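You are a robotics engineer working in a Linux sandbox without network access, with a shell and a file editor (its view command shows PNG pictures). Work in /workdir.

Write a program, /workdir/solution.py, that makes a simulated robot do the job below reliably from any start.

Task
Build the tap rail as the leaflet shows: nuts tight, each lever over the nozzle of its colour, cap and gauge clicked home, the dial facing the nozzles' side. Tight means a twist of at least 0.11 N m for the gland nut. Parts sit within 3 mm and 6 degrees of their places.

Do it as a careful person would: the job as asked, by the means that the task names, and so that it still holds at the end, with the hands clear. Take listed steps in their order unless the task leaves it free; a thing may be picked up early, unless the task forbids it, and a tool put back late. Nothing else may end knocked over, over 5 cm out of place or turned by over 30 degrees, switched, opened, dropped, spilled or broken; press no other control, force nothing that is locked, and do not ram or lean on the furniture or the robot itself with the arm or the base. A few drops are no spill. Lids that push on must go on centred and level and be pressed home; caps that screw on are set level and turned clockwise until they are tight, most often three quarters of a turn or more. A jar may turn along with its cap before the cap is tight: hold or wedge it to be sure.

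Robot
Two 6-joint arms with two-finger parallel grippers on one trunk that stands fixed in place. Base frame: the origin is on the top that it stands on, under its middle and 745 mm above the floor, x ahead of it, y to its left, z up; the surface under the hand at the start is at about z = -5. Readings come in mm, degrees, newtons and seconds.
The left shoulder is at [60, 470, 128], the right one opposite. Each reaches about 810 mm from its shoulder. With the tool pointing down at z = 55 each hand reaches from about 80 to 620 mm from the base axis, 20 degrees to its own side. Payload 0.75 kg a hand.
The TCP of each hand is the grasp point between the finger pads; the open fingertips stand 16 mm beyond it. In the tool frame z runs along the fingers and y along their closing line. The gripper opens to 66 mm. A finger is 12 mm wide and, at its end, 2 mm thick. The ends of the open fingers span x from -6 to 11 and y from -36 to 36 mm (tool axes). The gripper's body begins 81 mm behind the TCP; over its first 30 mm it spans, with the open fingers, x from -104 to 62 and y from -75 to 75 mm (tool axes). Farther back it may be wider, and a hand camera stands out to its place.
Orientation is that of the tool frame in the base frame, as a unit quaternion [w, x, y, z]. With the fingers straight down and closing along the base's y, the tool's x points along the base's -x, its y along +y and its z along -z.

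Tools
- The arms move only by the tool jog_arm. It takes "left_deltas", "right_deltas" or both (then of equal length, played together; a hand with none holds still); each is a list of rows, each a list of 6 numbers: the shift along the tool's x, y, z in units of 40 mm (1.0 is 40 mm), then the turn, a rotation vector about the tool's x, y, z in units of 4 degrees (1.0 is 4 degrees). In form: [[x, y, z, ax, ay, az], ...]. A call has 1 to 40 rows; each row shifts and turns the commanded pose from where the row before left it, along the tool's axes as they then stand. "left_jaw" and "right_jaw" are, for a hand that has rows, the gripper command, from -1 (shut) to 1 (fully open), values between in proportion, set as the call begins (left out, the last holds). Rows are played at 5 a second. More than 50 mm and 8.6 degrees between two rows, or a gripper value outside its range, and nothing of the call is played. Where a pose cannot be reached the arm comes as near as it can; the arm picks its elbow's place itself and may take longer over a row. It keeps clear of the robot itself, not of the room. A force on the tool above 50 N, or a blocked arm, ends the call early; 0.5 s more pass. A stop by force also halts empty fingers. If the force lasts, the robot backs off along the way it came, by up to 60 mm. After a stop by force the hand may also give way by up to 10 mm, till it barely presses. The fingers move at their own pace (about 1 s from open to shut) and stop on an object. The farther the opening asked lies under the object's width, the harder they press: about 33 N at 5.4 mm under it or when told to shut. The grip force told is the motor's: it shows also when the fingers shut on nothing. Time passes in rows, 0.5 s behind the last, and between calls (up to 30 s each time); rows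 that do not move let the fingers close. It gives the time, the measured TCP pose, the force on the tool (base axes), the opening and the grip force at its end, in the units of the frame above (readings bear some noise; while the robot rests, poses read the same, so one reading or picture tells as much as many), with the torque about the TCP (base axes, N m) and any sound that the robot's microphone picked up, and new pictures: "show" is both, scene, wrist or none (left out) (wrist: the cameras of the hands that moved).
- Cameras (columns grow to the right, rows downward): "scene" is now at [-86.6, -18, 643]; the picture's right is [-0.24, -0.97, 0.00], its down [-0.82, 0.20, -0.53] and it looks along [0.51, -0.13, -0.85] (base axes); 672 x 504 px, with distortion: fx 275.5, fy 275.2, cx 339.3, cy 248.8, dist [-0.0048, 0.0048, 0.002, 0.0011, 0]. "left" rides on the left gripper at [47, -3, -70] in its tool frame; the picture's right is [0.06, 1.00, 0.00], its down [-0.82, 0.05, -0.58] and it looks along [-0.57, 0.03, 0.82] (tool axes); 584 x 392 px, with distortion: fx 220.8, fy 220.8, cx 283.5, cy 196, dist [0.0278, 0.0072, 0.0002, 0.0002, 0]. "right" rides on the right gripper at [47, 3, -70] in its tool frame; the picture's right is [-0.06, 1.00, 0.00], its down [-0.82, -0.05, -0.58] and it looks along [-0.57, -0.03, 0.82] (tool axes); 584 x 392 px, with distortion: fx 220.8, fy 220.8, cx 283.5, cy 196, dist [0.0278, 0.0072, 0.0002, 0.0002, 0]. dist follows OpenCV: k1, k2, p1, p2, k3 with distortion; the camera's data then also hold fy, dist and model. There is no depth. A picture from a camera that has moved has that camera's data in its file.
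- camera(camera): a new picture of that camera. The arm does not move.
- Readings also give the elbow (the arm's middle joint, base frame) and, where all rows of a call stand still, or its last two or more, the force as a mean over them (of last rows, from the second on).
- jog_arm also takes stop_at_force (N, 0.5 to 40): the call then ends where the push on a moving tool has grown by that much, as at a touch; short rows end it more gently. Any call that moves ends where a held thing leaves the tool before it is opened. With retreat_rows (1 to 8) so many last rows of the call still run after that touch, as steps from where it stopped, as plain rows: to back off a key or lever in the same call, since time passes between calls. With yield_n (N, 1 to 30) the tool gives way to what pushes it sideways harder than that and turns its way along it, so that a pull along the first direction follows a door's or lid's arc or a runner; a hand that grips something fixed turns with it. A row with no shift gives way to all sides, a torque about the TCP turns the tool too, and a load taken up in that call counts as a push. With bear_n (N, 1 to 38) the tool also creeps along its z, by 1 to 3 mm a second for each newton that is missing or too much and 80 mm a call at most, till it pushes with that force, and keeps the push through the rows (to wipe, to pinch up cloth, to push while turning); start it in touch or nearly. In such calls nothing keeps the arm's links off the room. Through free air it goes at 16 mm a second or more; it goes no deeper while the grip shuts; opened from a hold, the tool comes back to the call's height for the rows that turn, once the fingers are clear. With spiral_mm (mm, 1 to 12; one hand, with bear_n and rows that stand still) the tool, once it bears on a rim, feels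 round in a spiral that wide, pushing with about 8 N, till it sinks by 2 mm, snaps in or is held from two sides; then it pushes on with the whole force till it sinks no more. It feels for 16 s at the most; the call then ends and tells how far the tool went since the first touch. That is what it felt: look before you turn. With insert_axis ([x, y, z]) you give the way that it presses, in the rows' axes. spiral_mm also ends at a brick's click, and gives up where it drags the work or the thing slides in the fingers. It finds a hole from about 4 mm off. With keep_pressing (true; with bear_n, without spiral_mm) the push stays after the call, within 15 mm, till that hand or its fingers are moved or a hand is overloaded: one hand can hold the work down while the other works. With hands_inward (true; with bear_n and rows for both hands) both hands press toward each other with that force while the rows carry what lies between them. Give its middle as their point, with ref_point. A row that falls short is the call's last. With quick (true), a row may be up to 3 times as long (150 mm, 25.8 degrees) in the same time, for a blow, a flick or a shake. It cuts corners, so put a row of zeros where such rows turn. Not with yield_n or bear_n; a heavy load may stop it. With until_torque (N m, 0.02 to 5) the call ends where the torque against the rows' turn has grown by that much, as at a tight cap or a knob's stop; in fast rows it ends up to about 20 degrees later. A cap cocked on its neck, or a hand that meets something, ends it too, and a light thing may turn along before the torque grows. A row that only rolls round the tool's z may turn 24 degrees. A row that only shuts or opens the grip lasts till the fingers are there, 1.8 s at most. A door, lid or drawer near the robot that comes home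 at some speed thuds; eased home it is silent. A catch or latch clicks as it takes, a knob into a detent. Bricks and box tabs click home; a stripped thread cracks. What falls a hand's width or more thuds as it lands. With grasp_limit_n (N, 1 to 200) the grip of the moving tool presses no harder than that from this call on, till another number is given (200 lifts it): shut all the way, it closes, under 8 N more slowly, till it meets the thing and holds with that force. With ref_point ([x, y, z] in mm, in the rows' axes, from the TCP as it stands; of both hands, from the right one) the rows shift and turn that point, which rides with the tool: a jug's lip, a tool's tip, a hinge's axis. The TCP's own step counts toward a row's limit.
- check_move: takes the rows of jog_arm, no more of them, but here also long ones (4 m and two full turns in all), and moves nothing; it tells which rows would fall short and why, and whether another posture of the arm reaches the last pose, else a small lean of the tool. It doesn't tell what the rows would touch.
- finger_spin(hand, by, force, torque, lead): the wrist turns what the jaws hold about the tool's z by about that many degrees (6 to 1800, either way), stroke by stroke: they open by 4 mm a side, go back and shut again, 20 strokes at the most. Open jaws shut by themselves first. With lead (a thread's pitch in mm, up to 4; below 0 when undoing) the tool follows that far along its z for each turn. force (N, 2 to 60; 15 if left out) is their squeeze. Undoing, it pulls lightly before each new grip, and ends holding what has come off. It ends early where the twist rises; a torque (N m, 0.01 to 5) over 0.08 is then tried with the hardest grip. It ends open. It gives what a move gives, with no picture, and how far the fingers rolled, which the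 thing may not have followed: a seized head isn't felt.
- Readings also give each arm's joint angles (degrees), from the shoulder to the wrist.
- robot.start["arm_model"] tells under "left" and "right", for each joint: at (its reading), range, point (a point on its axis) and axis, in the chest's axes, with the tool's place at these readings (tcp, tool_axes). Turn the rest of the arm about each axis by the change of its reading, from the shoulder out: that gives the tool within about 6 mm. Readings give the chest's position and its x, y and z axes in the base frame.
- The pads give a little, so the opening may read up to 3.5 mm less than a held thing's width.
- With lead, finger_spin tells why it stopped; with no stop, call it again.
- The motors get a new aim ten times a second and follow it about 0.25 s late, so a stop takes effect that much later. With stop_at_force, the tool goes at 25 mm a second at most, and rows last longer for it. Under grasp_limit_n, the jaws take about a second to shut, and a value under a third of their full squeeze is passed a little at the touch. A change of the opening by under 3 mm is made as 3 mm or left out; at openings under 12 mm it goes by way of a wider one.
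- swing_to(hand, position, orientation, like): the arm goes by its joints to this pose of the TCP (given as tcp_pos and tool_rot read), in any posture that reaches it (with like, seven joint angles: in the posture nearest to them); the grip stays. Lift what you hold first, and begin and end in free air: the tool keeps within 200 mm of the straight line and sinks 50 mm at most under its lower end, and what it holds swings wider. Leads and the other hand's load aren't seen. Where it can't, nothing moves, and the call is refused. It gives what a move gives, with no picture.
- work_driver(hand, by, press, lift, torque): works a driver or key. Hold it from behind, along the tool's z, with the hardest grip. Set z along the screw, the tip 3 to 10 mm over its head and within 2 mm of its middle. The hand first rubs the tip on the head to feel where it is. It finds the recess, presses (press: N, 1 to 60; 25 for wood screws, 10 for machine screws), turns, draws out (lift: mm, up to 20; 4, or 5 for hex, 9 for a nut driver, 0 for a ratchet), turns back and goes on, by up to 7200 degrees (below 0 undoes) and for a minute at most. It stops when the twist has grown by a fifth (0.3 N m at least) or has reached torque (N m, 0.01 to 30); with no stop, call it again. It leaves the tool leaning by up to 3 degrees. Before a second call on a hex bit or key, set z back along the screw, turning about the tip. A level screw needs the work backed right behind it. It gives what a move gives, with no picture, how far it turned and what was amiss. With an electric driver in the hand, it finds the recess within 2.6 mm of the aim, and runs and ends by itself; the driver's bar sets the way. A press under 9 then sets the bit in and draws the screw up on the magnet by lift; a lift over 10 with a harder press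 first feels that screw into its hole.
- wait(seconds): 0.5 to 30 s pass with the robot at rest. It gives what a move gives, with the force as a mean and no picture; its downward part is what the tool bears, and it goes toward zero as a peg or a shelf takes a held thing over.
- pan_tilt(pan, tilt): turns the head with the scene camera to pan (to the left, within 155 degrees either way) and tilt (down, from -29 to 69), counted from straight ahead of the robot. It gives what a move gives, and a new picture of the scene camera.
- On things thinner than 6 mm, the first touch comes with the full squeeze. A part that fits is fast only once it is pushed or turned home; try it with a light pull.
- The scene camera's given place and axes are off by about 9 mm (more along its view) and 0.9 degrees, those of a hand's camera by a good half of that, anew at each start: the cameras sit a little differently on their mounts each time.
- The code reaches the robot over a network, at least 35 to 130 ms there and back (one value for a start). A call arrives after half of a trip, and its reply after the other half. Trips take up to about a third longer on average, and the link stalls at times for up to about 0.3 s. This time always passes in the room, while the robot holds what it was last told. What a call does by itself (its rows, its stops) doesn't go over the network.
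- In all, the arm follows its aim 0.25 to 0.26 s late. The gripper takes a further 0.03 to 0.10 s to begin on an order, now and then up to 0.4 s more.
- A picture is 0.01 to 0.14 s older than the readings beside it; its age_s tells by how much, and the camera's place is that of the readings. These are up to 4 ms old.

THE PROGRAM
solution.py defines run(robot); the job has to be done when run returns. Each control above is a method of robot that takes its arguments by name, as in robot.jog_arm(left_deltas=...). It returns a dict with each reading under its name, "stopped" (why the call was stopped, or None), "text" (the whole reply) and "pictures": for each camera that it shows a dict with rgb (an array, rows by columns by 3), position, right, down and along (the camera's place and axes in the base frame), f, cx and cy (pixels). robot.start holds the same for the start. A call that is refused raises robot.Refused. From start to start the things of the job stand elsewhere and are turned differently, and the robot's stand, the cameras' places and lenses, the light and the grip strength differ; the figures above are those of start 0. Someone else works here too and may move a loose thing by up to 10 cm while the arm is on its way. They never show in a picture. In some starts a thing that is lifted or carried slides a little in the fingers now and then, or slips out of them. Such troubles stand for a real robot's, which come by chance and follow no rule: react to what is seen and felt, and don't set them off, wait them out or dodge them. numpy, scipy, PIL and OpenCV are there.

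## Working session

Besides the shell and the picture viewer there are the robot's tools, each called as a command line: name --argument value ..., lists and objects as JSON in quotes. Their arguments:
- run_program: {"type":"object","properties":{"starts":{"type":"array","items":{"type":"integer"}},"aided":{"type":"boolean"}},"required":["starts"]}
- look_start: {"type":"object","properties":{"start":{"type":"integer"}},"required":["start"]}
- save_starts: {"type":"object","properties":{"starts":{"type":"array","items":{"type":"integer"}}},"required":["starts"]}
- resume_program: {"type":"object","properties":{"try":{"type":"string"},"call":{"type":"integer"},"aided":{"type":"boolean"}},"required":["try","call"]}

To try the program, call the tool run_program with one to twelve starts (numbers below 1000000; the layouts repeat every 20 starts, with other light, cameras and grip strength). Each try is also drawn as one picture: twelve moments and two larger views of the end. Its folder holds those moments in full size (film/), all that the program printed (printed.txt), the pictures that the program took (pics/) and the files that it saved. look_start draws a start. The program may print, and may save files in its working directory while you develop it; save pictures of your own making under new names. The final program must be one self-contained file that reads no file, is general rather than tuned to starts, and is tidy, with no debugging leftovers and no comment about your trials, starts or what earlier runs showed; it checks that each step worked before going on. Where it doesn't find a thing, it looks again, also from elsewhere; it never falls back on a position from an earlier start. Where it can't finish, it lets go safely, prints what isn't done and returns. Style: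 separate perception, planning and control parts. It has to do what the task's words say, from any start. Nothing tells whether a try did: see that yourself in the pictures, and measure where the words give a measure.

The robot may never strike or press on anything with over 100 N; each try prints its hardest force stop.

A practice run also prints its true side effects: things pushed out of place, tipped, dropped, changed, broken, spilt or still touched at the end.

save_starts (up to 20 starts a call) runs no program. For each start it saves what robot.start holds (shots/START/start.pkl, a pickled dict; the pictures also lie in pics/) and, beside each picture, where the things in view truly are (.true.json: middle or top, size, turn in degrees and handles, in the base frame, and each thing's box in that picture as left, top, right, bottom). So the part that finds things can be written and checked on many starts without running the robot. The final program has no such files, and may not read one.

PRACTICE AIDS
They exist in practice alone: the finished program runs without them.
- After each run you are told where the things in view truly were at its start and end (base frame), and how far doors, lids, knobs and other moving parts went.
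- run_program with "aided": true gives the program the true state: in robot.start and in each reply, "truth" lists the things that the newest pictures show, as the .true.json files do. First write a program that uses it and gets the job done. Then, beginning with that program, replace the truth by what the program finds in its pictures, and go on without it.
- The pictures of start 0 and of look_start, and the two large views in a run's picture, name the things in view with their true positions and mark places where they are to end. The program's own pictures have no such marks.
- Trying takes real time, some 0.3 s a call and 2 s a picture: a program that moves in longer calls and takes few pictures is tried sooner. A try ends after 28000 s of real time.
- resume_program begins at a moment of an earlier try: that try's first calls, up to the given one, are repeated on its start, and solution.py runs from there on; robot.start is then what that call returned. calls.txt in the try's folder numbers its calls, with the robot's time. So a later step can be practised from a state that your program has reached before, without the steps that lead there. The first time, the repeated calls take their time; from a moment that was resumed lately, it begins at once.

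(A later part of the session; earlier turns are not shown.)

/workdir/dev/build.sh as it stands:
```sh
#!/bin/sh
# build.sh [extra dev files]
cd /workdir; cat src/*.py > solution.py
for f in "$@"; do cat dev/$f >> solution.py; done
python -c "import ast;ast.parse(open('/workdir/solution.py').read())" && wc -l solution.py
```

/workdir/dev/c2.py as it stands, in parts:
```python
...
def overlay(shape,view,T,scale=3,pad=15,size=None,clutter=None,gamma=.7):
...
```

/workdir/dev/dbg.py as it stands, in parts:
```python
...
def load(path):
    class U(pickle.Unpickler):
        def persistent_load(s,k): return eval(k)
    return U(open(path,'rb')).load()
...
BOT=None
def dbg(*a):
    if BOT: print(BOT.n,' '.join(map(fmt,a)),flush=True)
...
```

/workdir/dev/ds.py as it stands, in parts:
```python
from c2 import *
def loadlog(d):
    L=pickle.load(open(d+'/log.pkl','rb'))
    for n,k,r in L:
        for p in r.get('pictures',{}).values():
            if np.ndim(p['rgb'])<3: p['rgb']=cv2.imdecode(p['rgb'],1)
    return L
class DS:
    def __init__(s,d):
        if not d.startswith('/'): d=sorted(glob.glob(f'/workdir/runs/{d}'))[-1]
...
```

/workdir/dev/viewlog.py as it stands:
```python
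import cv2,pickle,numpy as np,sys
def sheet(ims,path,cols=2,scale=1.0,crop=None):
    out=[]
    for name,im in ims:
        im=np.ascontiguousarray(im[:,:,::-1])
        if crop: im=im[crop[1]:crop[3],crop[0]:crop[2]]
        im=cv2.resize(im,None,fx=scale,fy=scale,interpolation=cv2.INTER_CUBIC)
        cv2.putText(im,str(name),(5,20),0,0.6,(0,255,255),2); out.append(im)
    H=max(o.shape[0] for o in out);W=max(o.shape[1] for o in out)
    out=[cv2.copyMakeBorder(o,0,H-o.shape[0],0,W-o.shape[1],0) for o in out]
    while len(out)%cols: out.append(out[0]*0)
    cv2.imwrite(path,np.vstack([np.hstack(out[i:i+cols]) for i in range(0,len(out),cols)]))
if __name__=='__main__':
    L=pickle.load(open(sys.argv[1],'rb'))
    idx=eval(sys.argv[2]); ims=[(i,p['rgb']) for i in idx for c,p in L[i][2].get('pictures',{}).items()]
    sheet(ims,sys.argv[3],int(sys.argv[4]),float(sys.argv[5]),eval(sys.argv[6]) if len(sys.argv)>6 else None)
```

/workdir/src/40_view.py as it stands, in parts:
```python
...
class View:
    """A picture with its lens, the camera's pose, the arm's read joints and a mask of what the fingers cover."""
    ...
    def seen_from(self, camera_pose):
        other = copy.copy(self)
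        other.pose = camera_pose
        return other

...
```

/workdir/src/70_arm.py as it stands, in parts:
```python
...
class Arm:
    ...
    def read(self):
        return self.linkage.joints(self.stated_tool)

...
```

```bash
cd /workdir && cat src/90_job.py dev/dbg.py dev/c2.py; ls dev runs
```

```text
# ----------------------------------------------------------------------------
# The job.
# ----------------------------------------------------------------------------

Step = collections.namedtuple("Step", "name seat under")


def leaflet_steps(rail, levers):
    """The steps in the leaflet's order; each names the step whose part must be in place under its own."""
    plugs = [Step(f"taper plug {k + 1}", Seat(PLUG, rail, x, 0, BOSS_TOP, 29, 2.0), None) for k, x in enumerate(BOSSES)]
    nuts = [Step(f"gland nut {k + 1}, tight", Seat(NUT, rail, x, 0, 75.3, 49, 1.5), plugs[k]) for k, x in enumerate(BOSSES)]
    handles = [Step(kind.name, Seat(kind, rail, x, 0, 83.5, 72, 0.9), nut) for kind, x, nut in zip(levers, BOSSES, nuts)]
    return plugs + nuts + handles + [Step("blanking cap, clicked home", Seat(CAP, rail, SPIGOT, 0, SPIGOT_TOP, 34, 1.0), None),
                                     Step("pressure gauge, clicked home", Seat(GAUGE, rail, SOCKET, 0, SOCKET_TOP, 30, 1.0), None)]


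class Job:
    """Builds the tap rail step by step, and checks each step before it goes on."""

    SETBACKS = 6

    def __init__(self, robot):
        self.crew = Crew(robot)
        self.lookout, self.handler = Lookout(self.crew), None
        self.steps, self.done = [], []

    def prepare(self):
        for arm in self.crew.arms.values():
            arm.take_over()
            self.crew.park(arm)
        self.lookout.look_with_head()
        views = []
        for side in "right", "left":
            views += self.lookout.calibrate(self.crew.arms[side])
            self.lookout.survey_board(self.crew.arms[side])
        arm, rail = self.crew.arms["left"], self.crew.bench.rail
        views = [anchored(view.seen_from(arm.calibration.camera(view.joints)), Shape().add(RAIL, rail.pose))
                 for view in views[-4:]]
        self.steps, self.handler = leaflet_steps(rail, nozzle_colours(views, rail)), Handler(self.crew)

    def part_in(self, seat):
        return next((part for part in self.crew.bench.parts if part.seat is seat), None)

    def headings(self, step):
        """The yaws in which the step's part may go in, and the cost of each."""
        kind = step.seat.kind
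        if kind in LEVERS:
            plug = self.part_in(step.under.under.seat)
            return [plug.seat.error(plug)[5]], [0.0]
        angles = range(0, 360, 10 if kind is PLUG else 15) if kind.round else [0]
        return angles, [2.5 * (kind is PLUG and angle % 180 != 0) for angle in angles]

    def bring(self, step):
        """Makes one move that brings a loose part nearer to the step's seat, or into it."""
        seat, bench = step.seat, self.crew.bench
        if not any(part.kind is seat.kind and part not in bench.seated_on(bench.rail) for part in bench.parts):
            self.lookout.search(seat.kind, self.handler.last_seen.get(seat.kind))
        angles, extras = self.headings(step)
        twins = seat.kind.twins[:1 if seat.kind.round else 2]
        targets, extras = [seat.pose(angle) @ twin for twin in twins for angle in angles], extras * len(twins)
        loose = [part for part in bench.parts if part.kind is seat.kind and part not in bench.seated_on(bench.rail)]
        plans = [(self.crew.planner(part).first_move(part.pose, targets, seat, extras), part) for part in loose]
        if not any(move for move, _ in plans):
            self.handler.lose(loose[0], "can't be taken as it seems to lie")
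        move, part = min((plan for plan in plans if plan[0]), key=lambda plan: plan[0].cost)
        dbg_move(part, move)
        arm = self.handler.pick(part, move)
        if move.seat is None:
            return self.handler.put(arm, move.target)
        if move.target[2, 2] < 0:
            part.grasp = part.grasp @ part.kind.twins[1]
        yaw = heading(move.target[:3, 1]) - heading(move.seat.pose()[:3, 1])
        target = self.handler.insert(arm, move.seat, yaw)
        if move.seat is seat and not seat.kind.round:
            self.handler.square(arm, target @ turn(Z, -yaw))
            if seat.kind is GAUGE:
                self.handler.bear_down(arm, 25)
        return self.handler.leave(arm)

    def next_action(self, step, clicks):
        """What the step needs next, or None if it is done."""
        part, handler = self.part_in(step.seat), self.handler
        if part is None:
            return lambda: self.bring(step)
        error = step.seat.error(part)
        part.fast |= part.kind in (CAP, GAUGE) and self.crew.link.clicks > clicks
        if part.fast:
            return None
        if part.kind is NUT:
            return lambda: handler.screw_down(part)
        if abs(error[5]) > (8 if part.kind.round else 2):
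            return lambda: handler.align(part)
        if part.kind in (CAP, GAUGE) or error[2] > 2.5:
            return lambda: handler.press(part)
        return None

    def recover(self):
        """Gets both hands empty and free after a setback."""
        for arm in self.crew.arms.values():
            self.handler.check_grip(arm)
            if arm.load is not None:
                self.handler.put_away(arm)

    def do(self, step):
        clicks, setbacks = self.crew.link.clicks, 0
        for _ in range(3 * self.SETBACKS):
            try:
                self.recover()
                action = self.next_action(step, clicks)
                if action is None:
                    return True
                action()
            except Setback as setback:
                print(f"{step.name}: {setback}")
                dbg_setback()
                setbacks += 1
                if setbacks == self.SETBACKS:
                    break
        return False

    def build(self):
        for step in self.steps:
            if step not in self.done and (step.under is None or step.under in self.done):
                dbg_checkpoint(self, step.name)
                if self.do(step):
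                    self.done.append(step)

    def finish(self):
        if self.crew.busy is not None:
            self.crew.park(self.crew.busy)
        undone = [step.name for step in self.steps if step not in self.done]
        print("Not done: " + "; ".join(undone) if undone else "The tap rail is built.")


def run(robot):
    job = Job(robot)
    job.prepare()
    job.build()
    job.finish()


import pickle, time, os, traceback
np.set_printoptions(suppress=True,linewidth=200,precision=1)
class LogBot:
    def __init__(s,robot):
        s._r=robot; s.start=robot.start; s.Refused=robot.Refused; s.n=0; s.last=robot.start; s.truth=robot.start.get('truth',[]); s.pics={}; s.notes=[]; s.t0=time.time()
    def __getattr__(s,name):
        if name.startswith('__'): raise AttributeError(name)
        f=getattr(s._r,name)
        def g(**k):
            s.n+=1; r=f(**k); s.last=r
            if r.get('pictures'): s.truth=r.get('truth',[])
            x=[l for l in r['text'].split('\n') if l.strip() and not l.startswith(('t:','left_','right_','chest','head','truth','left joints','right joints'))]
            if x and name!='camera': dbg('  !',name,' | '.join(x)[:300])
            return r
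        return g
def dump(o,path):
    named={id(v):k for k,v in globals().items() if (isinstance(v,type) and v.__module__ in(Shape.__module__,Fit.__module__)) or type(v).__name__ in('Shape','Kind')}
    named.update({id(v):f'LEVERS[{i}]' for i,v in enumerate(LEVERS)}); named[id(BOT)]='BOT'
    class P(pickle.Pickler):
        def persistent_id(s,x): return named.get(id(x))
    with open(path,'wb') as f: P(f,4).dump(o)
def load(path):
    class U(pickle.Unpickler):
        def persistent_load(s,k): return eval(k)
    return U(open(path,'rb')).load()
def fmt(x):
    if isinstance(x,(float,np.floating)): return f'{x:.2f}'
    if isinstance(x,np.ndarray) and x.ndim==1: return '['+' '.join(f'{v:.1f}' for v in x)+']'
    if isinstance(x,(list,tuple)): return '('+' '.join(map(fmt,x))+')'
    return str(x)
BOT=None
def dbg(*a):
    if BOT: print(BOT.n,' '.join(map(fmt,a)),flush=True)
def keep(view):
    k=id(view.rgb)
    if k not in BOT.pics: BOT.pics[k]=(view.rgb,dict(rgb=cv2.imencode('.webp',view.rgb,[cv2.IMWRITE_WEBP_QUALITY,101])[1],f=view.focal[0],fy=view.focal[1],cx=view.centre[0],cy=view.centre[1],dist=view.distortion,covered=np.packbits(view.covered)))
    return k,view.pose
def truth_near(p,name):
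    ts=[t for t in BOT.truth if name.split()[0] in t['name']]
    if not ts: return ''
    t=min(ts,key=lambda t:distance(t['centre'],p)); return f"T{fmt(np.array(t['centre'])-p)} yaw{t['yaw']:.0f} tilt{t['tilt']}"
def dbg_part(label,part,view,found):
    old=part.grasp if label=='in hand' else part.pose
    BOT.notes.append((BOT.n,label,part.shape,keep(view),found.pose,old,copy.copy(part)))
    w=found.pose if label!='in hand' else [a for a in JOB.crew.arms.values() if a.load is part][0].tool@found.pose
    dbg(label,part.kind.name,'q',found.quality,round(found.merit),difference(found.pose,old) if label!='found' else found.pose[:3,3],f'yaw{heading(w[:3,0]):.0f} tilt{angle_between(w[:3,2],Z):.0f}',truth_near(apply(w,part.kind.middle),part.kind.name))
def dbg_fit(label,shape,view,found,old):
    BOT.notes.append((BOT.n,label,shape,keep(view),found.pose,old,None)); d=difference(found.pose,old)
    if found.support<.7 or np.abs(d).max()>2: dbg(label,'s',found.support,round(found.length),d)
def dbg_arm(label,arm):
    dbg(label,'err',difference(arm.tool,arm.linkage.tool(arm.goal)),'F',arm.force,'T',arm.twist,'w',arm.opening,'roll',round(arm.joints[5]))
def dbg_step(arm,target,wanted):
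    dbg('   low',float(wanted),difference(arm.tool@arm.load.grasp,target)[:3],'Fz',arm.force[2])
def dbg_move(part,m):
    t=lambda T:round(angle_between((T@m.tool)[:3,2],-Z))
    dbg('MOVE',part.kind.name,part.middle,m.side,'hold',m.hold.point,'tilts',t(part.pose),t(m.target),'open',m.opening,'to',m.target[:3,3],'seat' if m.seat else 'table','cost',m.cost,f'cpu {time.process_time():.0f}')
def dbg_setback():
    dbg('SETBACK',' < '.join(f'{f.name}' for f in traceback.extract_tb(__import__('sys').exc_info()[2])[::-1]))
def flush():
    if BOT.notes: dump((BOT.notes,{k:v[1] for k,v in BOT.pics.items()}),f'notes{BOT.n:04d}.pkl'); BOT.notes=[]; BOT.pics={}
def dbg_checkpoint(job,label):
    for a in job.crew.arms.values():
        if a.last_view is not None: a.last_view=copy.copy(a.last_view); a.last_view.edge_maps={}; a.last_view.image=a.last_view.rgb=None
    flush(); dump((BOT.n,job),f'ck{BOT.n}.pkl'); dbg('=====',label,f'real {time.time()-BOT.t0:.0f} cpu {time.process_time():.0f} sim {BOT.last.get("t")}')
    if STOP and STOP in label: raise SystemExit
def verdict():
    r=BOT.pan_tilt(pan=0,tilt=60); T=r.get('truth') or []
    rail=[t for t in T if t['name']=='tap rail']
    if not rail: return
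    R=pose(rail[0]['centre'][:2]+[rail[0]['foot_top_z'][0]],rotation(Z*rail[0]['yaw']))
    for t in T:
        if 'rail' not in t['name']: print('END',t['name'],fmt(apply(inverse(R),t['centre'])),'yaw',wrap(t['yaw']-rail[0]['yaw']),'tilt',t['tilt'])
RESUME=None; STOP=None
real_run=run
class Job(Job):
    def __init__(s,robot):
        global JOB; JOB=s; super().__init__(robot)
def run(robot):
    global BOT,JOB
    BOT=LogBot(robot)
    try:
        if RESUME:
            BOT.n,JOB=load(RESUME); JOB.crew.link.reading=robot.start; JOB.build(); JOB.finish()
        else: real_run(BOT)
        verdict(); dbg('total',f'real {time.time()-BOT.t0:.0f} cpu {time.process_time():.0f}')
    except SystemExit: pass
    finally: flush()
import sys,pickle,json,time,glob,os
sys.path.insert(0,'/workdir/dev')
for _f in sorted(glob.glob('/workdir/src/*.py')): exec(compile(open(_f).read(),_f,'exec'))
from viewlog import sheet
np.set_printoptions(suppress=True,linewidth=200,precision=2)
def toolpose(r,h):
    q=r[h+'_tool_rot']; return pose(r[h+'_tcp_pos'],Rotation.from_quat([*q[1:],q[0]]).as_matrix())
def overlay(shape,view,T,scale=3,pad=15,size=None,clutter=None,gamma=.7):
    e=match_edges(shape,T,view,2,clutter); uv=e.pixels
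    if len(uv)==0: uv=view.project(T[:3,3])[None].clip(0,view.size-1)
    lo=np.maximum(uv.min(0)-pad,0).astype(int);hi=(uv.max(0)+pad).astype(int)
    if size:
        c=(lo+hi)//2; r=max(hi-lo)//2+1; lo=np.maximum(c-r,0);hi=lo+2*r; scale=size/(2*r)
    im=(255*(view.rgb[lo[1]:hi[1],lo[0]:hi[0]]/255.)**gamma).astype(np.uint8)
    im=cv2.resize(im,None,fx=scale,fy=scale,interpolation=cv2.INTER_CUBIC)
    for p,o,t in zip((uv-lo+.5)*scale-.5,e.offset,e.trust):
        cv2.circle(im,(int(p[0]*16),int(p[1]*16)),18,(0,255,0) if abs(o)<.7 and t>.4 else (255,0,255),-1,cv2.LINE_AA,4)
    return im
def dark_mask(view):
    g=cv2.GaussianBlur(view.rgb.max(2).astype(np.float32),(0,0),1.5)
    m=(g<40).astype(np.uint8); m[:135]=0; m[:, 235:335]=0
    m=cv2.morphologyEx(m,cv2.MORPH_OPEN,np.ones((9,9),np.uint8))
    n,l=cv2.connectedComponents(m); keep=set(l[-1][l[-1]>0])|set(l[200:,0][l[200:,0]>0])|set(l[200:,-1][l[200:,-1]>0])
    return cv2.dilate(np.isin(l,list(keep)).astype(np.uint8),np.ones((7,7),np.uint8))>0
def geofit(make,g,free,obs,reaches=(4,3,3,2,2,2,1.5,1.5),sig=2.,quiet=False):
    """obs: list of dict(view,T,anchor,prior)"""
    g=dict(g); g0=dict(g)
    for reach in reaches:
        sh=make(g); H=np.zeros((len(free),)*2); b=np.zeros(len(free)); sh2=[make({**g,k:g[k]+.01}) for k in free]
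        for o in obs:
            v=o['view']; f=fit(sh,[v],o['T'],o['prior'],(reach,reach),anchor=o['anchor']); T=o['T']=f.pose; o['s']=f.support
            e=match_edges(sh,T,v,reach); eye=apply(inverse(T),v.eye); P0=sh.outline(eye)[0]; w0=visible_outline(sh,T,v)[0]
            if len(w0)==0: continue
            idx=np.argmin(((apply(T,P0)[None]-w0[:,None])**2).sum(2),1)
            G=np.stack([(((s2.outline(eye)[0]-P0)[idx]@T[:3,:3].T)/.01*e.jacobian[:,:3]).sum(1) for s2 in sh2],1); J=e.jacobian
            w=e.trust*e.length/8/((.3*reach)**2+e.offset**2)
            A=J.T@(w[:,None]*J)+o['prior'];B=J.T@(w[:,None]*G)
            H+=G.T@(w[:,None]*G)-B.T@np.linalg.solve(A,B); b+=G.T@(w*e.offset)-B.T@np.linalg.solve(A,J.T@(w*e.offset)-o['prior']@difference(T,o['anchor']))
        H+=np.eye(len(free))/sig**2; b-=np.array([g[k]-g0[k] for k in free])/sig**2
        for k,x in zip(free,np.linalg.solve(H,b)): g[k]+=1.3*x
    sd=np.sqrt(np.diag(np.linalg.inv(H)))
    if not quiet: print(' '.join(f'{k}={g[k]:.2f}({s:.1f})' for k,s in zip(free,sd)),'support',np.round([o['s'] for o in obs],2))
    return g
def plot(series,title='',size=(300,260),xr=None,yr=None):
    """series: (x,y,colour(s),style) style 'o','x','-'"""
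    W,H=size; im=np.full((H,W,3),255,np.uint8); xs=np.concatenate([np.ravel(s[0]) for s in series]); ys=np.concatenate([np.ravel(s[1]) for s in series])
    x0,x1=xr or (xs.min(),xs.max()+1e-6); y0,y1=yr or (ys.min(),ys.max()+1e-6); P=lambda x,y:(int(35+(x-x0)/(x1-x0)*(W-45)),int(H-20-(y-y0)/(y1-y0)*(H-45)))
    for lo,hi,ax in((x0,x1,0),(y0,y1,1)):
        st=10**np.floor(np.log10((hi-lo)/2.5)); st*=[k for k in(1,2,5,10) if (hi-lo)/st/k<8][0]
        for t in np.arange(np.ceil(lo/st)*st,hi,st):
            a,b=(P(t,y0),P(t,y1)) if ax==0 else (P(x0,t),P(x1,t)); cv2.line(im,a,b,(215,)*3); cv2.putText(im,f'{round(t,3):g}',(a[0]-8,H-5) if ax==0 else (0,a[1]+4),0,.36,(0,0,0))
    for x,y,c,st in series:
        p=[P(a,b) for a,b in zip(x,y)]; cs=c if np.ndim(c)==2 else [c]*len(p)
        if st=='-': cv2.polylines(im,[np.array(p)],False,c,1,cv2.LINE_AA)
        else:
            for q,k in zip(p,cs): k=tuple(int(u) for u in k); cv2.circle(im,q,3,k,-1) if st=='o' else cv2.drawMarker(im,q,k,cv2.MARKER_TILTED_CROSS,7,1)
    cv2.putText(im,title,(40,14),0,.45,(0,0,0)); return ('',im)
dev:
build.sh
c2.py
cal.pkl
cal2.pkl
common.py
d1.pkl
d1.py
d1v.py
d2.pkl
d2.py
d2.txt
d2v.py
dbg.py
ds.py
e1.py
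e2.py
e3.py
e4.py
e5.py
e6.py
e7.py
explib.py
fitcore.py
kin.py
logbot.py
m1.py
m10.py
m11.py
m12.py
m13.py
m14.py
m15.py
m16.py
m17.py
m18.py
m19.py
m2.py
m20.py
m3.py
m4.py
m5.py
m6.py
m7.py
m8.py
m9.py
rail_geo.pkl
show.py
t.py
t2.py
viewlog.py
x0.py
x1.py
x2.py
x3.py
x4.py
x5.py
x6.py
x7.py

runs:
002_start1
003_start0
004_start0
005_start0
005_start6
005_start9
006_start0
006_start7
007_start0
008_start0
008_start3
009_start1
010_start1
011_start1
012_start1
013_start21
014_start21
015_start21
016_start21
017_start2
017_start21
018_start2
019_start2
020_start1
020_start2
020_start4
020_start6
021_start10
021_start11
021_start13
021_start14
021_start18
021_start22
021_start23
021_start27
021_start29
021_start36
021_start5
021_start8
```

```bash
cd /workdir && cat dev/viewlog.py; python -m pyflakes --version; sh dev/build.sh dbg.py; cat layouts.txt | head -40
```

```text
import cv2,pickle,numpy as np,sys
def sheet(ims,path,cols=2,scale=1.0,crop=None):
    out=[]
    for name,im in ims:
        im=np.ascontiguousarray(im[:,:,::-1])
        if crop: im=im[crop[1]:crop[3],crop[0]:crop[2]]
        im=cv2.resize(im,None,fx=scale,fy=scale,interpolation=cv2.INTER_CUBIC)
        cv2.putText(im,str(name),(5,20),0,0.6,(0,255,255),2); out.append(im)
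    H=max(o.shape[0] for o in out);W=max(o.shape[1] for o in out)
    out=[cv2.copyMakeBorder(o,0,H-o.shape[0],0,W-o.shape[1],0) for o in out]
    while len(out)%cols: out.append(out[0]*0)
    cv2.imwrite(path,np.vstack([np.hstack(out[i:i+cols]) for i in range(0,len(out),cols)]))
if __name__=='__main__':
    L=pickle.load(open(sys.argv[1],'rb'))
    idx=eval(sys.argv[2]); ims=[(i,p['rgb']) for i in idx for c,p in L[i][2].get('pictures',{}).items()]
    sheet(ims,sys.argv[3],int(sys.argv[4]),float(sys.argv[5]),eval(sys.argv[6]) if len(sys.argv)>6 else None)
2352 solution.py
--- 0 [340.7, 88.2, 213.3] [353.7, -220.9, 244.3] [-13.8, 58.1]
   blanking cap   [198, 294, 15] [22, 22, 20] 74 0 [5, 25] 
   blue tap lever [303, -324, 12] [20, 56, 14] -6 0 [5, 19] 
   gland nut      [357, 129, 12] [36, 36, 14] 130 0 [5, 19] 
   gland nut      [246, 317, 12] [36, 36, 14] -12 0 [5, 19] 
   gland nut      [265, 168, 12] [36, 36, 14] -83 0 [5, 19] 
   pressure gauge [282, -255, 16] [50, 22, 76] 65 90 [5, 27] 
   red tap lever  [239, -352, 12] [20, 56, 14] 134 0 [5, 19] 
   tap rail       [255, -63, 22] [290, 79, 54] 158 0 [-5, 49] 
   tap rail leafl [528, -64, 127] [420, 193, 265] -87 0 [-5, 260] 
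   tap rail parts [260, 221, 8] [200, 220, 26] -89 0 [-5, 21] 
   tap rail parts [274, -347, 7] [200, 220, 25] -75 0 [-5, 20] 
   taper plug     [369, 226, 32] [20, 20, 55] 14 0 [5, 60] 
   taper plug     [187, 124, 32] [20, 20, 55] -41 0 [5, 60] 
   taper plug     [358, 332, 22] [20, 20, 55] -125 0 [-5, 50] 
   yellow tap lev [336, -438, 11] [20, 56, 14] 45 20 [-6, 27] 
--- 1 [338.0, 100.6, 246.1] [362.6, -205.2, 218.7] [-5.7, 60.1]
   blanking cap   [153, 225, 10] [22, 22, 20] 27 0 [0, 20] 
   blue tap lever [393, -270, 17] [20, 56, 14] -59 0 [10, 24] 
   gland nut      [272, 319, 14] [36, 36, 14] 13 28 [-2, 30] 
   gland nut      [390, 318, 17] [36, 36, 14] 46 0 [10, 24] 
   gland nut      [248, 117, 17] [36, 36, 14] 10 0 [10, 24] 
   pressure gauge [326, -438, 21] [50, 22, 76] 129 90 [10, 32] 
   red tap lever  [466, -436, 17] [20, 56, 14] -90 0 [10, 24] 
   tap rail       [272, -47, 27] [290, 79, 54] -19 0 [0, 54] 
   tap rail leafl [585, -80, 132] [420, 193, 265] -86 0 [0, 265] 
   tap rail parts [363, -351, 12] [200, 220, 25] -90 0 [0, 25] 
   tap rail parts [311, 215, 13] [200, 220, 26] -87 0 [0, 26] 
   taper plug     [352, 256, 37] [20, 20, 55] 84 0 [10, 65] 
   taper plug     [409, 171, 37] [20, 20, 55] -136 0 [10, 65] 
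   taper plug     [366, 177, 37] [20, 20, 55] -51 0 [10, 65] 
   yellow tap lev [221, -253, 9] [20, 56, 14] -97 90 [-4, 21] 
--- 2 [328.9, 339.3, 305.0] [288.2, -14.9, 210.4] [6.8, 57.7]
   blanking cap   [240, 387, 13] [22, 22, 20] 75 0 [3, 23] 
   blue tap lever [349, -214, 7] [20, 56, 14] 99 15 [-8, 21] 
   gland nut      [328, 458, 6] [36, 36, 14] 176 23 [-8, 20] 
   gland nut      [258, 465, 7] [36, 36, 14] 155 26 [-10, 23] 
   gland nut      [285, 313, 10] [36, 36, 14] -32 0 [3, 17] 
   pressure gauge [271, -179, 14] [50, 22, 76] 150 90 [3, 25] 
   red tap lever  [260, -111, 10] [20, 56, 14] -86 0 [3, 17] 
python3.13: No module named pyflakes
```

run_program --starts '[0,2]' --aided true

```text
start 0: the program ran to its end; ended at 308 s after 123 calls; force stops 0; side effects: tp plug1 is still touched; picture: runs/022_start0/film.png
truly, at the start (base frame, mm): tap rail middle [255.0, -63.0, 22.0], turned 158.0 degrees; taper plug middle [369.0, 226.0, 32.0], turned 14.0 degrees; red tap lever middle [239.0, -352.0, 12.0], turned 134.0 degrees; taper plug middle [187.0, 124.0, 32.0], turned -41.0 degrees; yellow tap lever middle [336.0, -438.0, 11.0], turned 45.0 degrees; taper plug middle [358.0, 332.0, 22.0], turned -125.0 degrees; blue tap lever middle [303.0, -324.0, 12.0], turned -6.0 degrees; gland nut middle [357.0, 129.0, 12.0], turned 130.0 degrees; gland nut middle [246.0, 317.0, 12.0], turned -12.0 degrees; gland nut middle [265.0, 168.0, 12.0], turned -83.0 degrees; blanking cap middle [198.0, 294.0, 15.0], turned 74.0 degrees; pressure gauge middle [282.0, -255.0, 16.0], turned 65.0 degrees; tap rail parts board middle [260.0, 221.0, 8.0], turned -89.0 degrees; tap rail leaflet middle [528.0, -64.0, 127.0], turned -87.0 degrees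; tap rail parts board middle [274.0, -347.0, 7.0], turned -75.0 degrees
truly, at the end (base frame, mm): tap rail middle [255.0, -63.0, 22.0], turned 158.0 degrees; taper plug middle [369.0, 226.0, 32.0], turned 14.0 degrees; red tap lever middle [239.0, -352.0, 12.0], turned 134.0 degrees; taper plug middle [251.0, -406.0, 260.0], turned 32.0 degrees; yellow tap lever middle [336.0, -438.0, 11.0], turned 45.0 degrees; taper plug middle [358.0, 332.0, 22.0], turned -125.0 degrees; blue tap lever middle [303.0, -324.0, 12.0], turned -6.0 degrees; gland nut middle [357.0, 129.0, 12.0], turned 130.0 degrees; gland nut middle [246.0, 317.0, 12.0], turned -12.0 degrees; gland nut middle [265.0, 168.0, 12.0], turned -83.0 degrees; blanking cap middle [198.0, 294.0, 15.0], turned 74.0 degrees; pressure gauge middle [282.0, -255.0, 16.0], turned 65.0 degrees; tap rail parts board middle [274.0, -347.0, 7.0], turned -75.0 degrees; tap rail parts board middle [260.0, 221.0, 8.0], turned -89.0 degrees
3.8 -1.0 -0.1 1.7] yaw-1 tilt0 T[-2.1 1.5 -1.0] yaw-160 tilt16
blanking cap, clicked home: the taper plug has shifted in the fingers
109 SETBACK check_load < put < put_away < recover < do
109 ===== pressure gauge, clicked home real 275 cpu 65 sim 282.0
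111 in hand taper plug q -39.63 -3355 [1.1 -0.0 -3.1 -0.2 -0.0 0.3] yaw-1 tilt0 T[-1.3 -0.0 -4.3] yaw-159 tilt16
pressure gauge, clicked home: the taper plug has shifted in the fingers
111 SETBACK check_load < put < put_away < recover < do
113 in hand taper plug q -39.59 -3339 [-1.5 0.1 3.8 0.4 -0.0 -0.7] yaw1 tilt0 T[-2.3 1.0 -0.3] yaw-158 tilt16
pressure gauge, clicked home: the taper plug has shifted in the fingers
113 SETBACK check_load < put < put_away < recover < do
115 in hand taper plug q -39.71 -3323 [1.5 -0.0 -3.7 -0.8 0.1 1.3] yaw-2 tilt0 T[-1.8 0.5 -3.6] yaw-159 tilt16
pressure gauge, clicked home: the taper plug has shifted in the fingers
115 SETBACK check_load < put < put_away < recover < do
117 in hand taper plug q -39.59 -3469 [-1.5 0.0 3.6 0.4 -0.1 -0.8] yaw1 tilt1 T[-1.7 0.9 -0.2] yaw-157 tilt16
pressure gauge, clicked home: the taper plug has shifted in the fingers
117 SETBACK check_load < put < put_away < recover < do
119 in hand taper plug q -39.66 -3173 [1.2 -0.1 -2.9 0.4 0.1 -0.7] yaw1 tilt0 T[-1.2 0.3 -3.1] yaw-158 tilt16
pressure gauge, clicked home: the taper plug has shifted in the fingers
119 SETBACK check_load < put < put_away < recover < do
121 in hand taper plug q -39.60 -3333 [-1.4 0.1 3.3 0.1 -0.1 -0.2] yaw0 tilt0 T[-1.8 0.5 0.4] yaw-159 tilt16
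pressure gauge, clicked home: the taper plug has shifted in the fingers
121 SETBACK check_load < put < put_away < recover < do
Not done: taper plug 1; taper plug 2; taper plug 3; gland nut 1, tight; gland nut 2, tight; gland nut 3, tight; red lever; yellow lever; blue lever; blanking cap, clicked home; pressure gauge, clicked home
END taper plug [2.6 -310.7 37.0] yaw -144.0 tilt 0
END red tap lever [-93.4 273.9 17.0] yaw -24.0 tilt 0
END taper plug [-124.8 319.5 265.0] yaw -126.0 tilt 15
END yellow tap lever [-215.6 317.4 16.0] yaw -113.0 tilt 20
END taper plug [52.5 -404.8 27.0] yaw 77.0 tilt 0
END blue tap lever [-142.3 224.0 17.0] yaw -164.0 tilt 0
END gland nut [-22.6 -216.2 17.0] yaw -28.0 tilt 0
END gland nut [150.7 -349.0 17.0] yaw -170.0 tilt 0
END gland nut [77.3 -217.9 17.0] yaw 119.0 tilt 0
END blanking cap [186.6 -309.7 20.0] yaw -84.0 tilt 0
END pressure gauge [-97.0 167.9 21.0] yaw -93.0 tilt 90
123 total real 302 cpu 67

start 2: the program ran to its end; ended at 377 s after 125 calls; force stops 0; side effects: tp plug0 is still touched; picture: runs/022_start2/film.png
truly, at the start (base frame, mm): tap rail middle [259.0, 62.0, 20.0], turned -159.0 degrees; taper plug middle [288.0, 366.0, 30.0], turned 28.0 degrees; red tap lever middle [260.0, -111.0, 10.0], turned -86.0 degrees; taper plug middle [404.0, 308.0, 30.0], turned 142.0 degrees; yellow tap lever middle [306.0, -293.0, 10.0], turned -116.0 degrees; taper plug middle [208.0, 298.0, 30.0], turned -5.0 degrees; blue tap lever middle [349.0, -214.0, 7.0], turned 99.0 degrees; gland nut middle [328.0, 458.0, 6.0], turned 176.0 degrees; gland nut middle [258.0, 465.0, 7.0], turned 155.0 degrees; gland nut middle [285.0, 313.0, 10.0], turned -32.0 degrees; blanking cap middle [240.0,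 387.0, 13.0], turned 75.0 degrees; pressure gauge middle [271.0, -179.0, 14.0], turned 150.0 degrees; tap rail leaflet middle [528.0, 38.0, 125.0], turned -97.0 degrees; tap rail parts board middle [228.0, -204.0, 5.0], turned -97.0 degrees; tap rail parts board middle [299.0, 351.0, 6.0], turned -97.0 degrees
truly, at the end (base frame, mm): tap rail middle [259.0, 62.0, 20.0], turned -159.0 degrees; taper plug middle [249.0, 405.0, 255.0], turned 75.0 degrees; red tap lever middle [260.0, -111.0, 10.0], turned -86.0 degrees; taper plug middle [404.0, 308.0, 30.0], turned 142.0 degrees; yellow tap lever middle [306.0, -293.0, 10.0], turned -116.0 degrees; taper plug middle [208.0, 298.0, 30.0], turned -5.0 degrees; blue tap lever middle [349.0, -214.0, 7.0], turned 99.0 degrees; gland nut middle [328.0, 458.0, 6.0], turned 176.0 degrees; gland nut middle [258.0, 465.0, 7.0], turned 155.0 degrees; gland nut middle [285.0, 313.0, 10.0], turned -32.0 degrees; blanking cap middle [240.0, 387.0, 13.0], turned 75.0 degrees; pressure gauge middle [271.0, -179.0, 14.0], turned 150.0 degrees; tap rail parts board middle [300.0, 351.0, 6.0], turned -97.0 degrees; tap rail parts board middle [228.0, -204.0, 5.0], turned -97.0 degrees
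lt7 T[-6.1 2.1 -19.7] yaw-156 tilt27
blanking cap, clicked home: the taper plug has shifted in the fingers
108 SETBACK check_load < put < put_away < recover < do
108 ===== pressure gauge, clicked home real 318 cpu 67 sim 328.1
111 in hand taper plug q -39.67 -2879 [-13.6 0.0 -3.8 0.9 -14.7 -3.0] yaw154 tilt14 T[-5.8 -2.1 -19.9] yaw149 tilt19
pressure gauge, clicked home: the taper plug has shifted in the fingers
111 SETBACK check_load < put < put_away < recover < do
114 in hand taper plug q -39.39 -3716 [5.8 0.1 3.2 2.1 6.9 -2.2] yaw-147 tilt7 T[-1.3 -2.5 -18.4] yaw-152 tilt33
pressure gauge, clicked home: the taper plug has shifted in the fingers
114 SETBACK check_load < put < put_away < recover < do
116 in hand taper plug q -39.63 -2759 [-6.6 -0.1 2.0 -0.8 -5.3 1.6] yaw-151 tilt6 T[-2.4 -2.3 -14.1] yaw-156 tilt26
pressure gauge, clicked home: the taper plug has shifted in the fingers
116 SETBACK check_load < put < put_away < recover < do
119 in hand taper plug q -39.60 -3196 [0.6 -0.1 0.3 -2.1 0.4 3.0] yaw146 tilt1 T[-6.8 -5.5 -15.1] yaw146 tilt33
pressure gauge, clicked home: the taper plug has shifted in the fingers
119 SETBACK check_load < put < put_away < recover < do
121 in hand taper plug q -39.26 -2985 [5.2 -0.1 -1.5 1.7 9.8 -2.0] yaw152 tilt10 T[-6.5 -6.3 -18.9] yaw150 tilt33
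pressure gauge, clicked home: the taper plug has shifted in the fingers
121 SETBACK check_load < put < put_away < recover < do
123 in hand taper plug q -39.46 -3094 [-8.9 0.1 -2.1 -1.4 -14.6 4.3] yaw147 tilt15 T[-6.3 -4.4 -16.8] yaw147 tilt23
pressure gauge, clicked home: the taper plug has shifted in the fingers
123 SETBACK check_load < put < put_away < recover < do
Not done: taper plug 1; taper plug 2; taper plug 3; gland nut 1, tight; gland nut 2, tight; gland nut 3, tight; red lever; yellow lever; blue lever; blanking cap, clicked home; pressure gauge, clicked home
END taper plug [-113.6 -323.8 262.0] yaw -126.0 tilt 5
END red tap lever [61.1 161.9 17.0] yaw 73.0 tilt 0
END taper plug [-223.5 -177.7 37.0] yaw -59.0 tilt 0
END yellow tap lever [83.3 348.3 17.0] yaw 43.0 tilt 0
END taper plug [-37.0 -238.6 37.0] yaw 154.0 tilt 0
END blue tap lever [14.9 289.9 14.0] yaw -102.0 tilt 15
END gland nut [-206.3 -345.0 13.0] yaw -25.0 tilt 23
END gland nut [-143.5 -376.6 14.0] yaw -46.0 tilt 26
END gland nut [-114.2 -225.0 17.0] yaw 127.0 tilt 0
END blanking cap [-98.7 -310.2 20.0] yaw -126.0 tilt 0
END pressure gauge [75.2 229.3 21.0] yaw -51.0 tilt 90
125 total real 366 cpu 69
```

```bash
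cd /workdir && head -c 7000 runs/022_start0/printed.txt; ls runs/022_start0; head -5 runs/022_start0/calls.txt | cut -c1-250
```

```text
15 calibrated right 8 [0.1 0.4 -0.7 -1.7 0.5 -1.7 -0.4 0.2 -0.1 -4.8 3.5 -3.9 -1.2 -0.0 0.4]
21 board right (0.63 0.32 0.54 0.33) 5 of 6 leaflet 0.81
22 identify [236.1 -363.4 -6.5] ((gla 0.21 -44) (red 0.88 447) (bla 0.38 34) (pre -0.03 -200))
22 found red lever q 0.88 447 [229.6 -365.8 4.1] yaw134 tilt0 T[-3.5 1.4 0.9] yaw134 tilt0
23 identify [307.4 -302.6 -6.5] ((tap 0.37 49) (gla 0.11 -78) (blu 0.82 418) (bla 0.24 -22) (pre 0.69 366))
23 found blue lever q 0.82 418 [309.2 -308.4 3.2] yaw-6 tilt0 T[-4.3 2.3 1.8] yaw-6 tilt0
24 identify [339.0 -440.2 -6.5] ((tap 0.44 85) (gla 0.07 -126) (yel 0.88 369) (bla 0.32 6) (pre -0.22 -223))
24 found yellow lever q 0.88 369 [325.5 -427.1 8.9] yaw45 tilt20 T[-2.9 2.9 0.9] yaw45 tilt20
25 identify [295.1 -278.7 -6.5] ((tap -0.02 -52) (gla 0.20 -73) (yel 0.14 -76) (bla -0.14 -43) (pre 0.60 332))
25 found pressure gauge q 0.60 332 [248.6 -248.6 13.9] yaw75 tilt91 T[-3.6 3.4 3.2] yaw65 tilt90
26 identify [400.7 -583.5 -6.5] ((gla 0.13 -102) (pre -0.09 -148))
27 identify [237.3 -465.4 -6.5] ((tap 0.12 -46) (gla 0.16 -94) (red -0.18 -27) (bla -0.05 -116) (pre -0.30 -306))
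38 calibrated left 8 [0.6 -0.7 0.2 -1.3 -0.1 0.5 0.2 0.2 -0.1 -4.6 -2.1 3.3 0.0 0.6 0.8]
44 board left (0.72 0.20 0.48 0.23) 6 of 6 leaflet 0.55
45 identify [203.9 288.6 -7.3] ((tap 0.29 -4) (gla 0.27 -14) (red -0.33 -97) (bla 0.62 141) (pre -0.13 -247))
45 found blanking cap q 0.62 141 [197.4 293.9 1.8] yaw0 tilt0 T[0.6 0.1 3.8] yaw74 tilt0
46 identify [364.6 335.3 -7.3] ((tap 0.77 283) (gla 0.26 -23) (yel 0.13 -67) (bla 0.32 9) (pre -0.02 -125))
46 found taper plug q 0.77 283 [358.1 332.1 -6.5] yaw55 tilt0 T[-0.1 -0.0 1.0] yaw-125 tilt0
47 identify [267.4 170.4 -7.3] ((gla 0.89 459) (pre -0.13 -337))
47 found gland nut q 0.89 459 [266.0 166.6 3.0] yaw-1 tilt0 T[-1.0 1.4 2.0] yaw-83 tilt0
48 identify [379.6 233.7 -7.3] ((tap 0.75 248) (gla 0.25 -29) (yel 0.17 -58) (bla 0.28 -7) (pre 0.00 -159))
48 found taper plug q 0.75 248 [369.6 225.5 3.4] yaw17 tilt0 T[-0.6 0.5 1.1] yaw14 tilt0
49 identify [251.0 320.0 -7.3] ((gla 0.83 385) (red 0.01 -108) (bla 0.12 -66) (pre -0.08 -247))
49 found gland nut q 0.83 385 [245.3 316.4 2.9] yaw149 tilt1 T[0.6 0.7 2.1] yaw-12 tilt0
50 identify [191.0 114.2 -7.3] ((tap 0.79 293) (gla 0.18 -43) (yel 0.10 -54) (bla 0.19 -37) (pre -0.05 -192))
50 found taper plug q 0.79 293 [187.2 122.5 4.1] yaw140 tilt0 T[-0.2 1.5 0.4] yaw-41 tilt0
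51 identify [364.6 131.3 -7.3] ((tap -0.05 -78) (gla 0.79 346) (red -0.02 -111) (bla 0.12 -58) (pre -0.16 -229))
51 found gland nut q 0.79 346 [357.9 128.2 3.0] yaw5 tilt0 T[-0.9 0.8 2.0] yaw130 tilt0
51 colours ((0.87 0.04 0.00) (0.02 0.88 0.00) (0.01 0.00 0.58))
51 ===== taper plug 1 real 170 cpu 57 sim 174.6
51 MOVE taper plug [187.2 122.5 20.7] right hold (0 0 36) tilts 15 15 open 28 to [318.4 -87.4 21.7] seat cost 1.19 cpu 58
53 locate taper plug q 0.74 89 [0.8 -0.3 0.2 0.3 0.1 18.6] yaw159 tilt0 T[-1.1 1.9 0.2] yaw-41 tilt0
54 locate taper plug q 0.71 95 [-0.3 0.0 -1.2 -0.2 -0.3 -18.4] yaw140 tilt0 T[-0.6 1.8 1.5] yaw-41 tilt0
61 reached err [-0.8 0.1 -0.5 0.2 -0.1 0.3] F [-1.7 -7.4 -0.1] T -0.09 w 27.90 roll 144
62 gripped err [-0.5 0.0 -0.6 0.1 -0.2 0.3] F [-1.2 -3.3 0.1] T 0.02 w 11.00 roll 144
63 in hand taper plug q -39.64 -3610 [-7.3 0.1 0.4 -0.4 -16.2 2.6] yaw138 tilt17 T[-1.1 -0.6 5.6] yaw-41 tilt1
taper plug 1: the taper plug has shifted in the fingers
63 SETBACK check_load < pick < bring < <lambda> < do
65 in hand taper plug q -39.50 -3557 [0.3 -0.0 -2.9 -4.5 -0.7 7.5] yaw21 tilt1 T[-2.3 0.3 2.3] yaw-147 tilt16
taper plug 1: the taper plug has shifted in the fingers
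65 SETBACK check_load < put < put_away < recover < do
67 in hand taper plug q -39.63 -3534 [-1.4 -0.0 3.2 1.2 -0.3 -2.1] yaw3 tilt1 T[-3.0 1.5 6.0] yaw-168 tilt17
taper plug 1: the taper plug has shifted in the fingers
67 SETBACK check_load < put < put_away < recover < do
69 in hand taper plug q -39.52 -3517 [1.7 -0.1 -2.5 -1.2 0.9 2.1] yaw28 tilt1 T[-3.4 0.1 2.6] yaw-141 tilt17
taper plug 1: the taper plug has shifted in the fingers
69 SETBACK check_load < put < put_away < recover < do
71 in hand taper plug q -39.81 -4094 [1.9 0.0 -5.1 0.5 -2.4 -0.9] yaw1 tilt3 T[-3.2 1.2 -2.9] yaw-168 tilt16
taper plug 1: the taper plug has shifted in the fingers
71 SETBACK check_load < put < put_away < recover < do
73 in hand taper plug q -39.54 -3574 [-1.6 -0.2 4.5 -0.5 2.4 0.6] yaw29 tilt2 T[-3.0 0.1 2.0] yaw-139 tilt19
taper plug 1: the taper plug has shifted in the fingers
73 SETBACK check_load < put < put_away < recover < do
73 ===== taper plug 2 real 214 cpu 60 sim 224.5
75 in hand taper plug q -39.50 -3328 [-1.1 0.1 2.5 -0.2 -0.2 0.3] yaw-0 tilt0 T[-3.3 1.6 4.8] yaw-168 tilt16
taper plug 2: the taper plug has shifted in the fingers
75 SETBACK check_load < put < put_away < recover < do
77 in hand taper plug q -39.56 -3457 [1.3 -0.1 -3.0 -1.2 0.1 2.1] yaw-2 tilt1 T[-2.8 0.6 0.7] yaw-168 tilt16
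taper plug 2: the taper plug has shifted in the fingers
77 SETBACK check_load < put < put_away < recover < do
79 in hand taper plug q -39.62 -3519 [1.6 -0.1 -4.1 0.7 0.3 -1.1] yaw1 tilt0 T[-1.4 0.2 -3.3] yaw-166 tilt16
taper plug 2: the taper plug has shifted in the fingers
79 SETBACK check_load < put < put_away < recover < do
81 in hand taper plug q -39.54 -3668 [-1.6 0.1 3.8 -0.9 -0.4 1.5] yaw-2 tilt0 T[-2.1 0.5 0.8] yaw-167 tilt16
taper plug 2: the taper plug has shifted in the fingers
81 SETBACK check_load < put < put_away < recover < do
83 in hand taper plug q -39.43 -3315 [-1.4 0.1 3.0 0.9 -0.3 -1.6] yaw2 tilt1 T[-3.3 0.9 3.9] yaw-165 tilt16
taper plug 2: the taper plug has shifted in the fingers
83 SETBACK check_load < put < put_away < recover < do
85 in hand taper plug q -39.56 -3668 [1.8 0.0 -4.2 -1.1 0.3 1.7] yaw-2 tilt0 T[-1.7 0.8 -0.5] yaw-167 tilt16
taper plug 2: the taper plug has shifted in the fingers
85 SETBACK check_load < put < put_away < recover < do
85 ===== taper plug 3 real 235 cpu 61 sim 244.1
87 in hand taper plug q -39.70 -3852 [1.7 -0.0 -4.1 0.0 0.3 -0.0] yaw0 tilt0 T[-0.9 0.8 -4.5] yaw-165 tilt16
taper plug 3: the taper plug has shifted in the fingers
87 SETBACK check_load < put < put_away < recover < do
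89 in hand taper plug q -39.71 -4526 [1.2 0.1 -0.8 -3.5 -3.7 5.7] yaw-6 tilt4 T[-3.8 1.3 -5.9] yaw-165 tilt16
taper plug 3: the taper plug has shifted in the fingers
89 SETBACK check_load < put < put_away < recover < do
91 in hand taper plug q -39.56 -3577 [-1.3 0.0 1.3 -0.9 3.8 1.1] yaw-1 tilt3 T[-0.5 0.4 -3.9] yaw-158 tilt19
taper plug 3: the taper plug has shifted in the fingers
91 SETBACK check_load < put < put_away < recover < do
93 in hand taper plug q -39.55 -2929 [-4.8 0.1 -1.8 -0.9 -2.6 1.6] yaw-2 tilt3 T[2.6 0.3 -2.8] yaw-157 tilt16
taper plug 3: the taper plug has shifted in the fingers
93 SETBACK check_load < put < put_away < recover < do
95 in hand taper plug q -39.54 -2950 [4.0 -0.1 4.0 0.8 2.6 -0.9] yaw1 tilt2 T[-1.6 0.6 -2.3] yaw-155 tilt18
taper plug 3: the taper plug has shifted in the fingers
95 SETBACKcalls.txt
ck109.pkl
ck51.pkl
ck73.pkl
ck85.pkl
ck97.pkl
film
film.png
notes0051.pkl
notes0073.pkl
notes0085.pkl
notes0097.pkl
notes0109.pkl
notes0123.pkl
pics
printed.txt
solution.py
1 0.8 s swing_to
2 3.5 s jog_arm
3 4.3 s swing_to
4 6.5 s jog_arm
5 7.7 s pan_tilt
```

```bash
cd /workdir && python - <<'E'
import re
s=open('dev/dbg.py').read()
s=s.replace("    if BOT: print(BOT.n,' '.join(map(fmt,a)),flush=True)","    if BOT:\n        with open('log.txt','a') as f: f.write(str(BOT.n)+' '+' '.join(map(fmt,a))+'\\n')\nimport builtins\ndef print(*a,**k):\n    dbg(*a)\n    if not BOT or str(a[0]).startswith(('Not done','The tap')): builtins.print(*a,**k)")
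open('dev/dbg.py','w').write(s)
s=open('dev/c2.py').read()
s=s.replace("from viewlog import sheet","exec(compile(open('/workdir/dev/dbg.py').read(),'/workdir/dev/dbg.py','exec'))\nfrom viewlog import sheet")
s+='''
def rundir(r):
    a,b=str(r).split('_'); return f'/workdir/runs/{int(a):03d}_start{b}'
Note=collections.namedtuple('Note','run n label shape view pose old part')
def notes(r,want=lambda n,label,part:True):
    for f in sorted(glob.glob(rundir(r)+'/notes*.pkl')):
        N,P=load(f); V={}
        for n,label,shape,(k,vp),T,old,part in N:
            if not want(n,label,part): continue
            if k not in V:
                p=dict(P[k]); p['rgb']=cv2.imdecode(p['rgb'],1); V[k]=View(p,vp); V[k].covered=np.unpackbits(p['covered']).reshape(V[k].covered.shape)>0
            yield Note(r,n,label,shape,V[k].seen_from(vp),T,old,part)
'''
open('dev/c2.py','w').write(s)
open('dev/nv.py','w').write('''from c2 import *
# nv.py run 'expr on n,label,name' [size cols pad]
a=sys.argv; size=int(a[3]) if len(a)>3 else 330; cols=int(a[4]) if len(a)>4 else 4; pad=int(a[5]) if len(a)>5 else 15
ims=[]
for r in a[1].split(','):
  for N in notes(r,lambda n,label,part:eval(a[2],dict(n=n,label=label,name=part.kind.name if part else ''))):
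    ims.append((f'{N.n} {N.label}',overlay(N.shape,N.view,N.pose,size=size,pad=pad) if size>5 else overlay(N.shape,N.view,N.pose,scale=size,pad=1000)))
sheet(ims[:24],'/workdir/v.png',min(cols,len(ims)))
''')
E
cd dev; python nv.py 22_0 'n in (25,53,54,63,65,67,69,71)'
```

```text
(no output)
```

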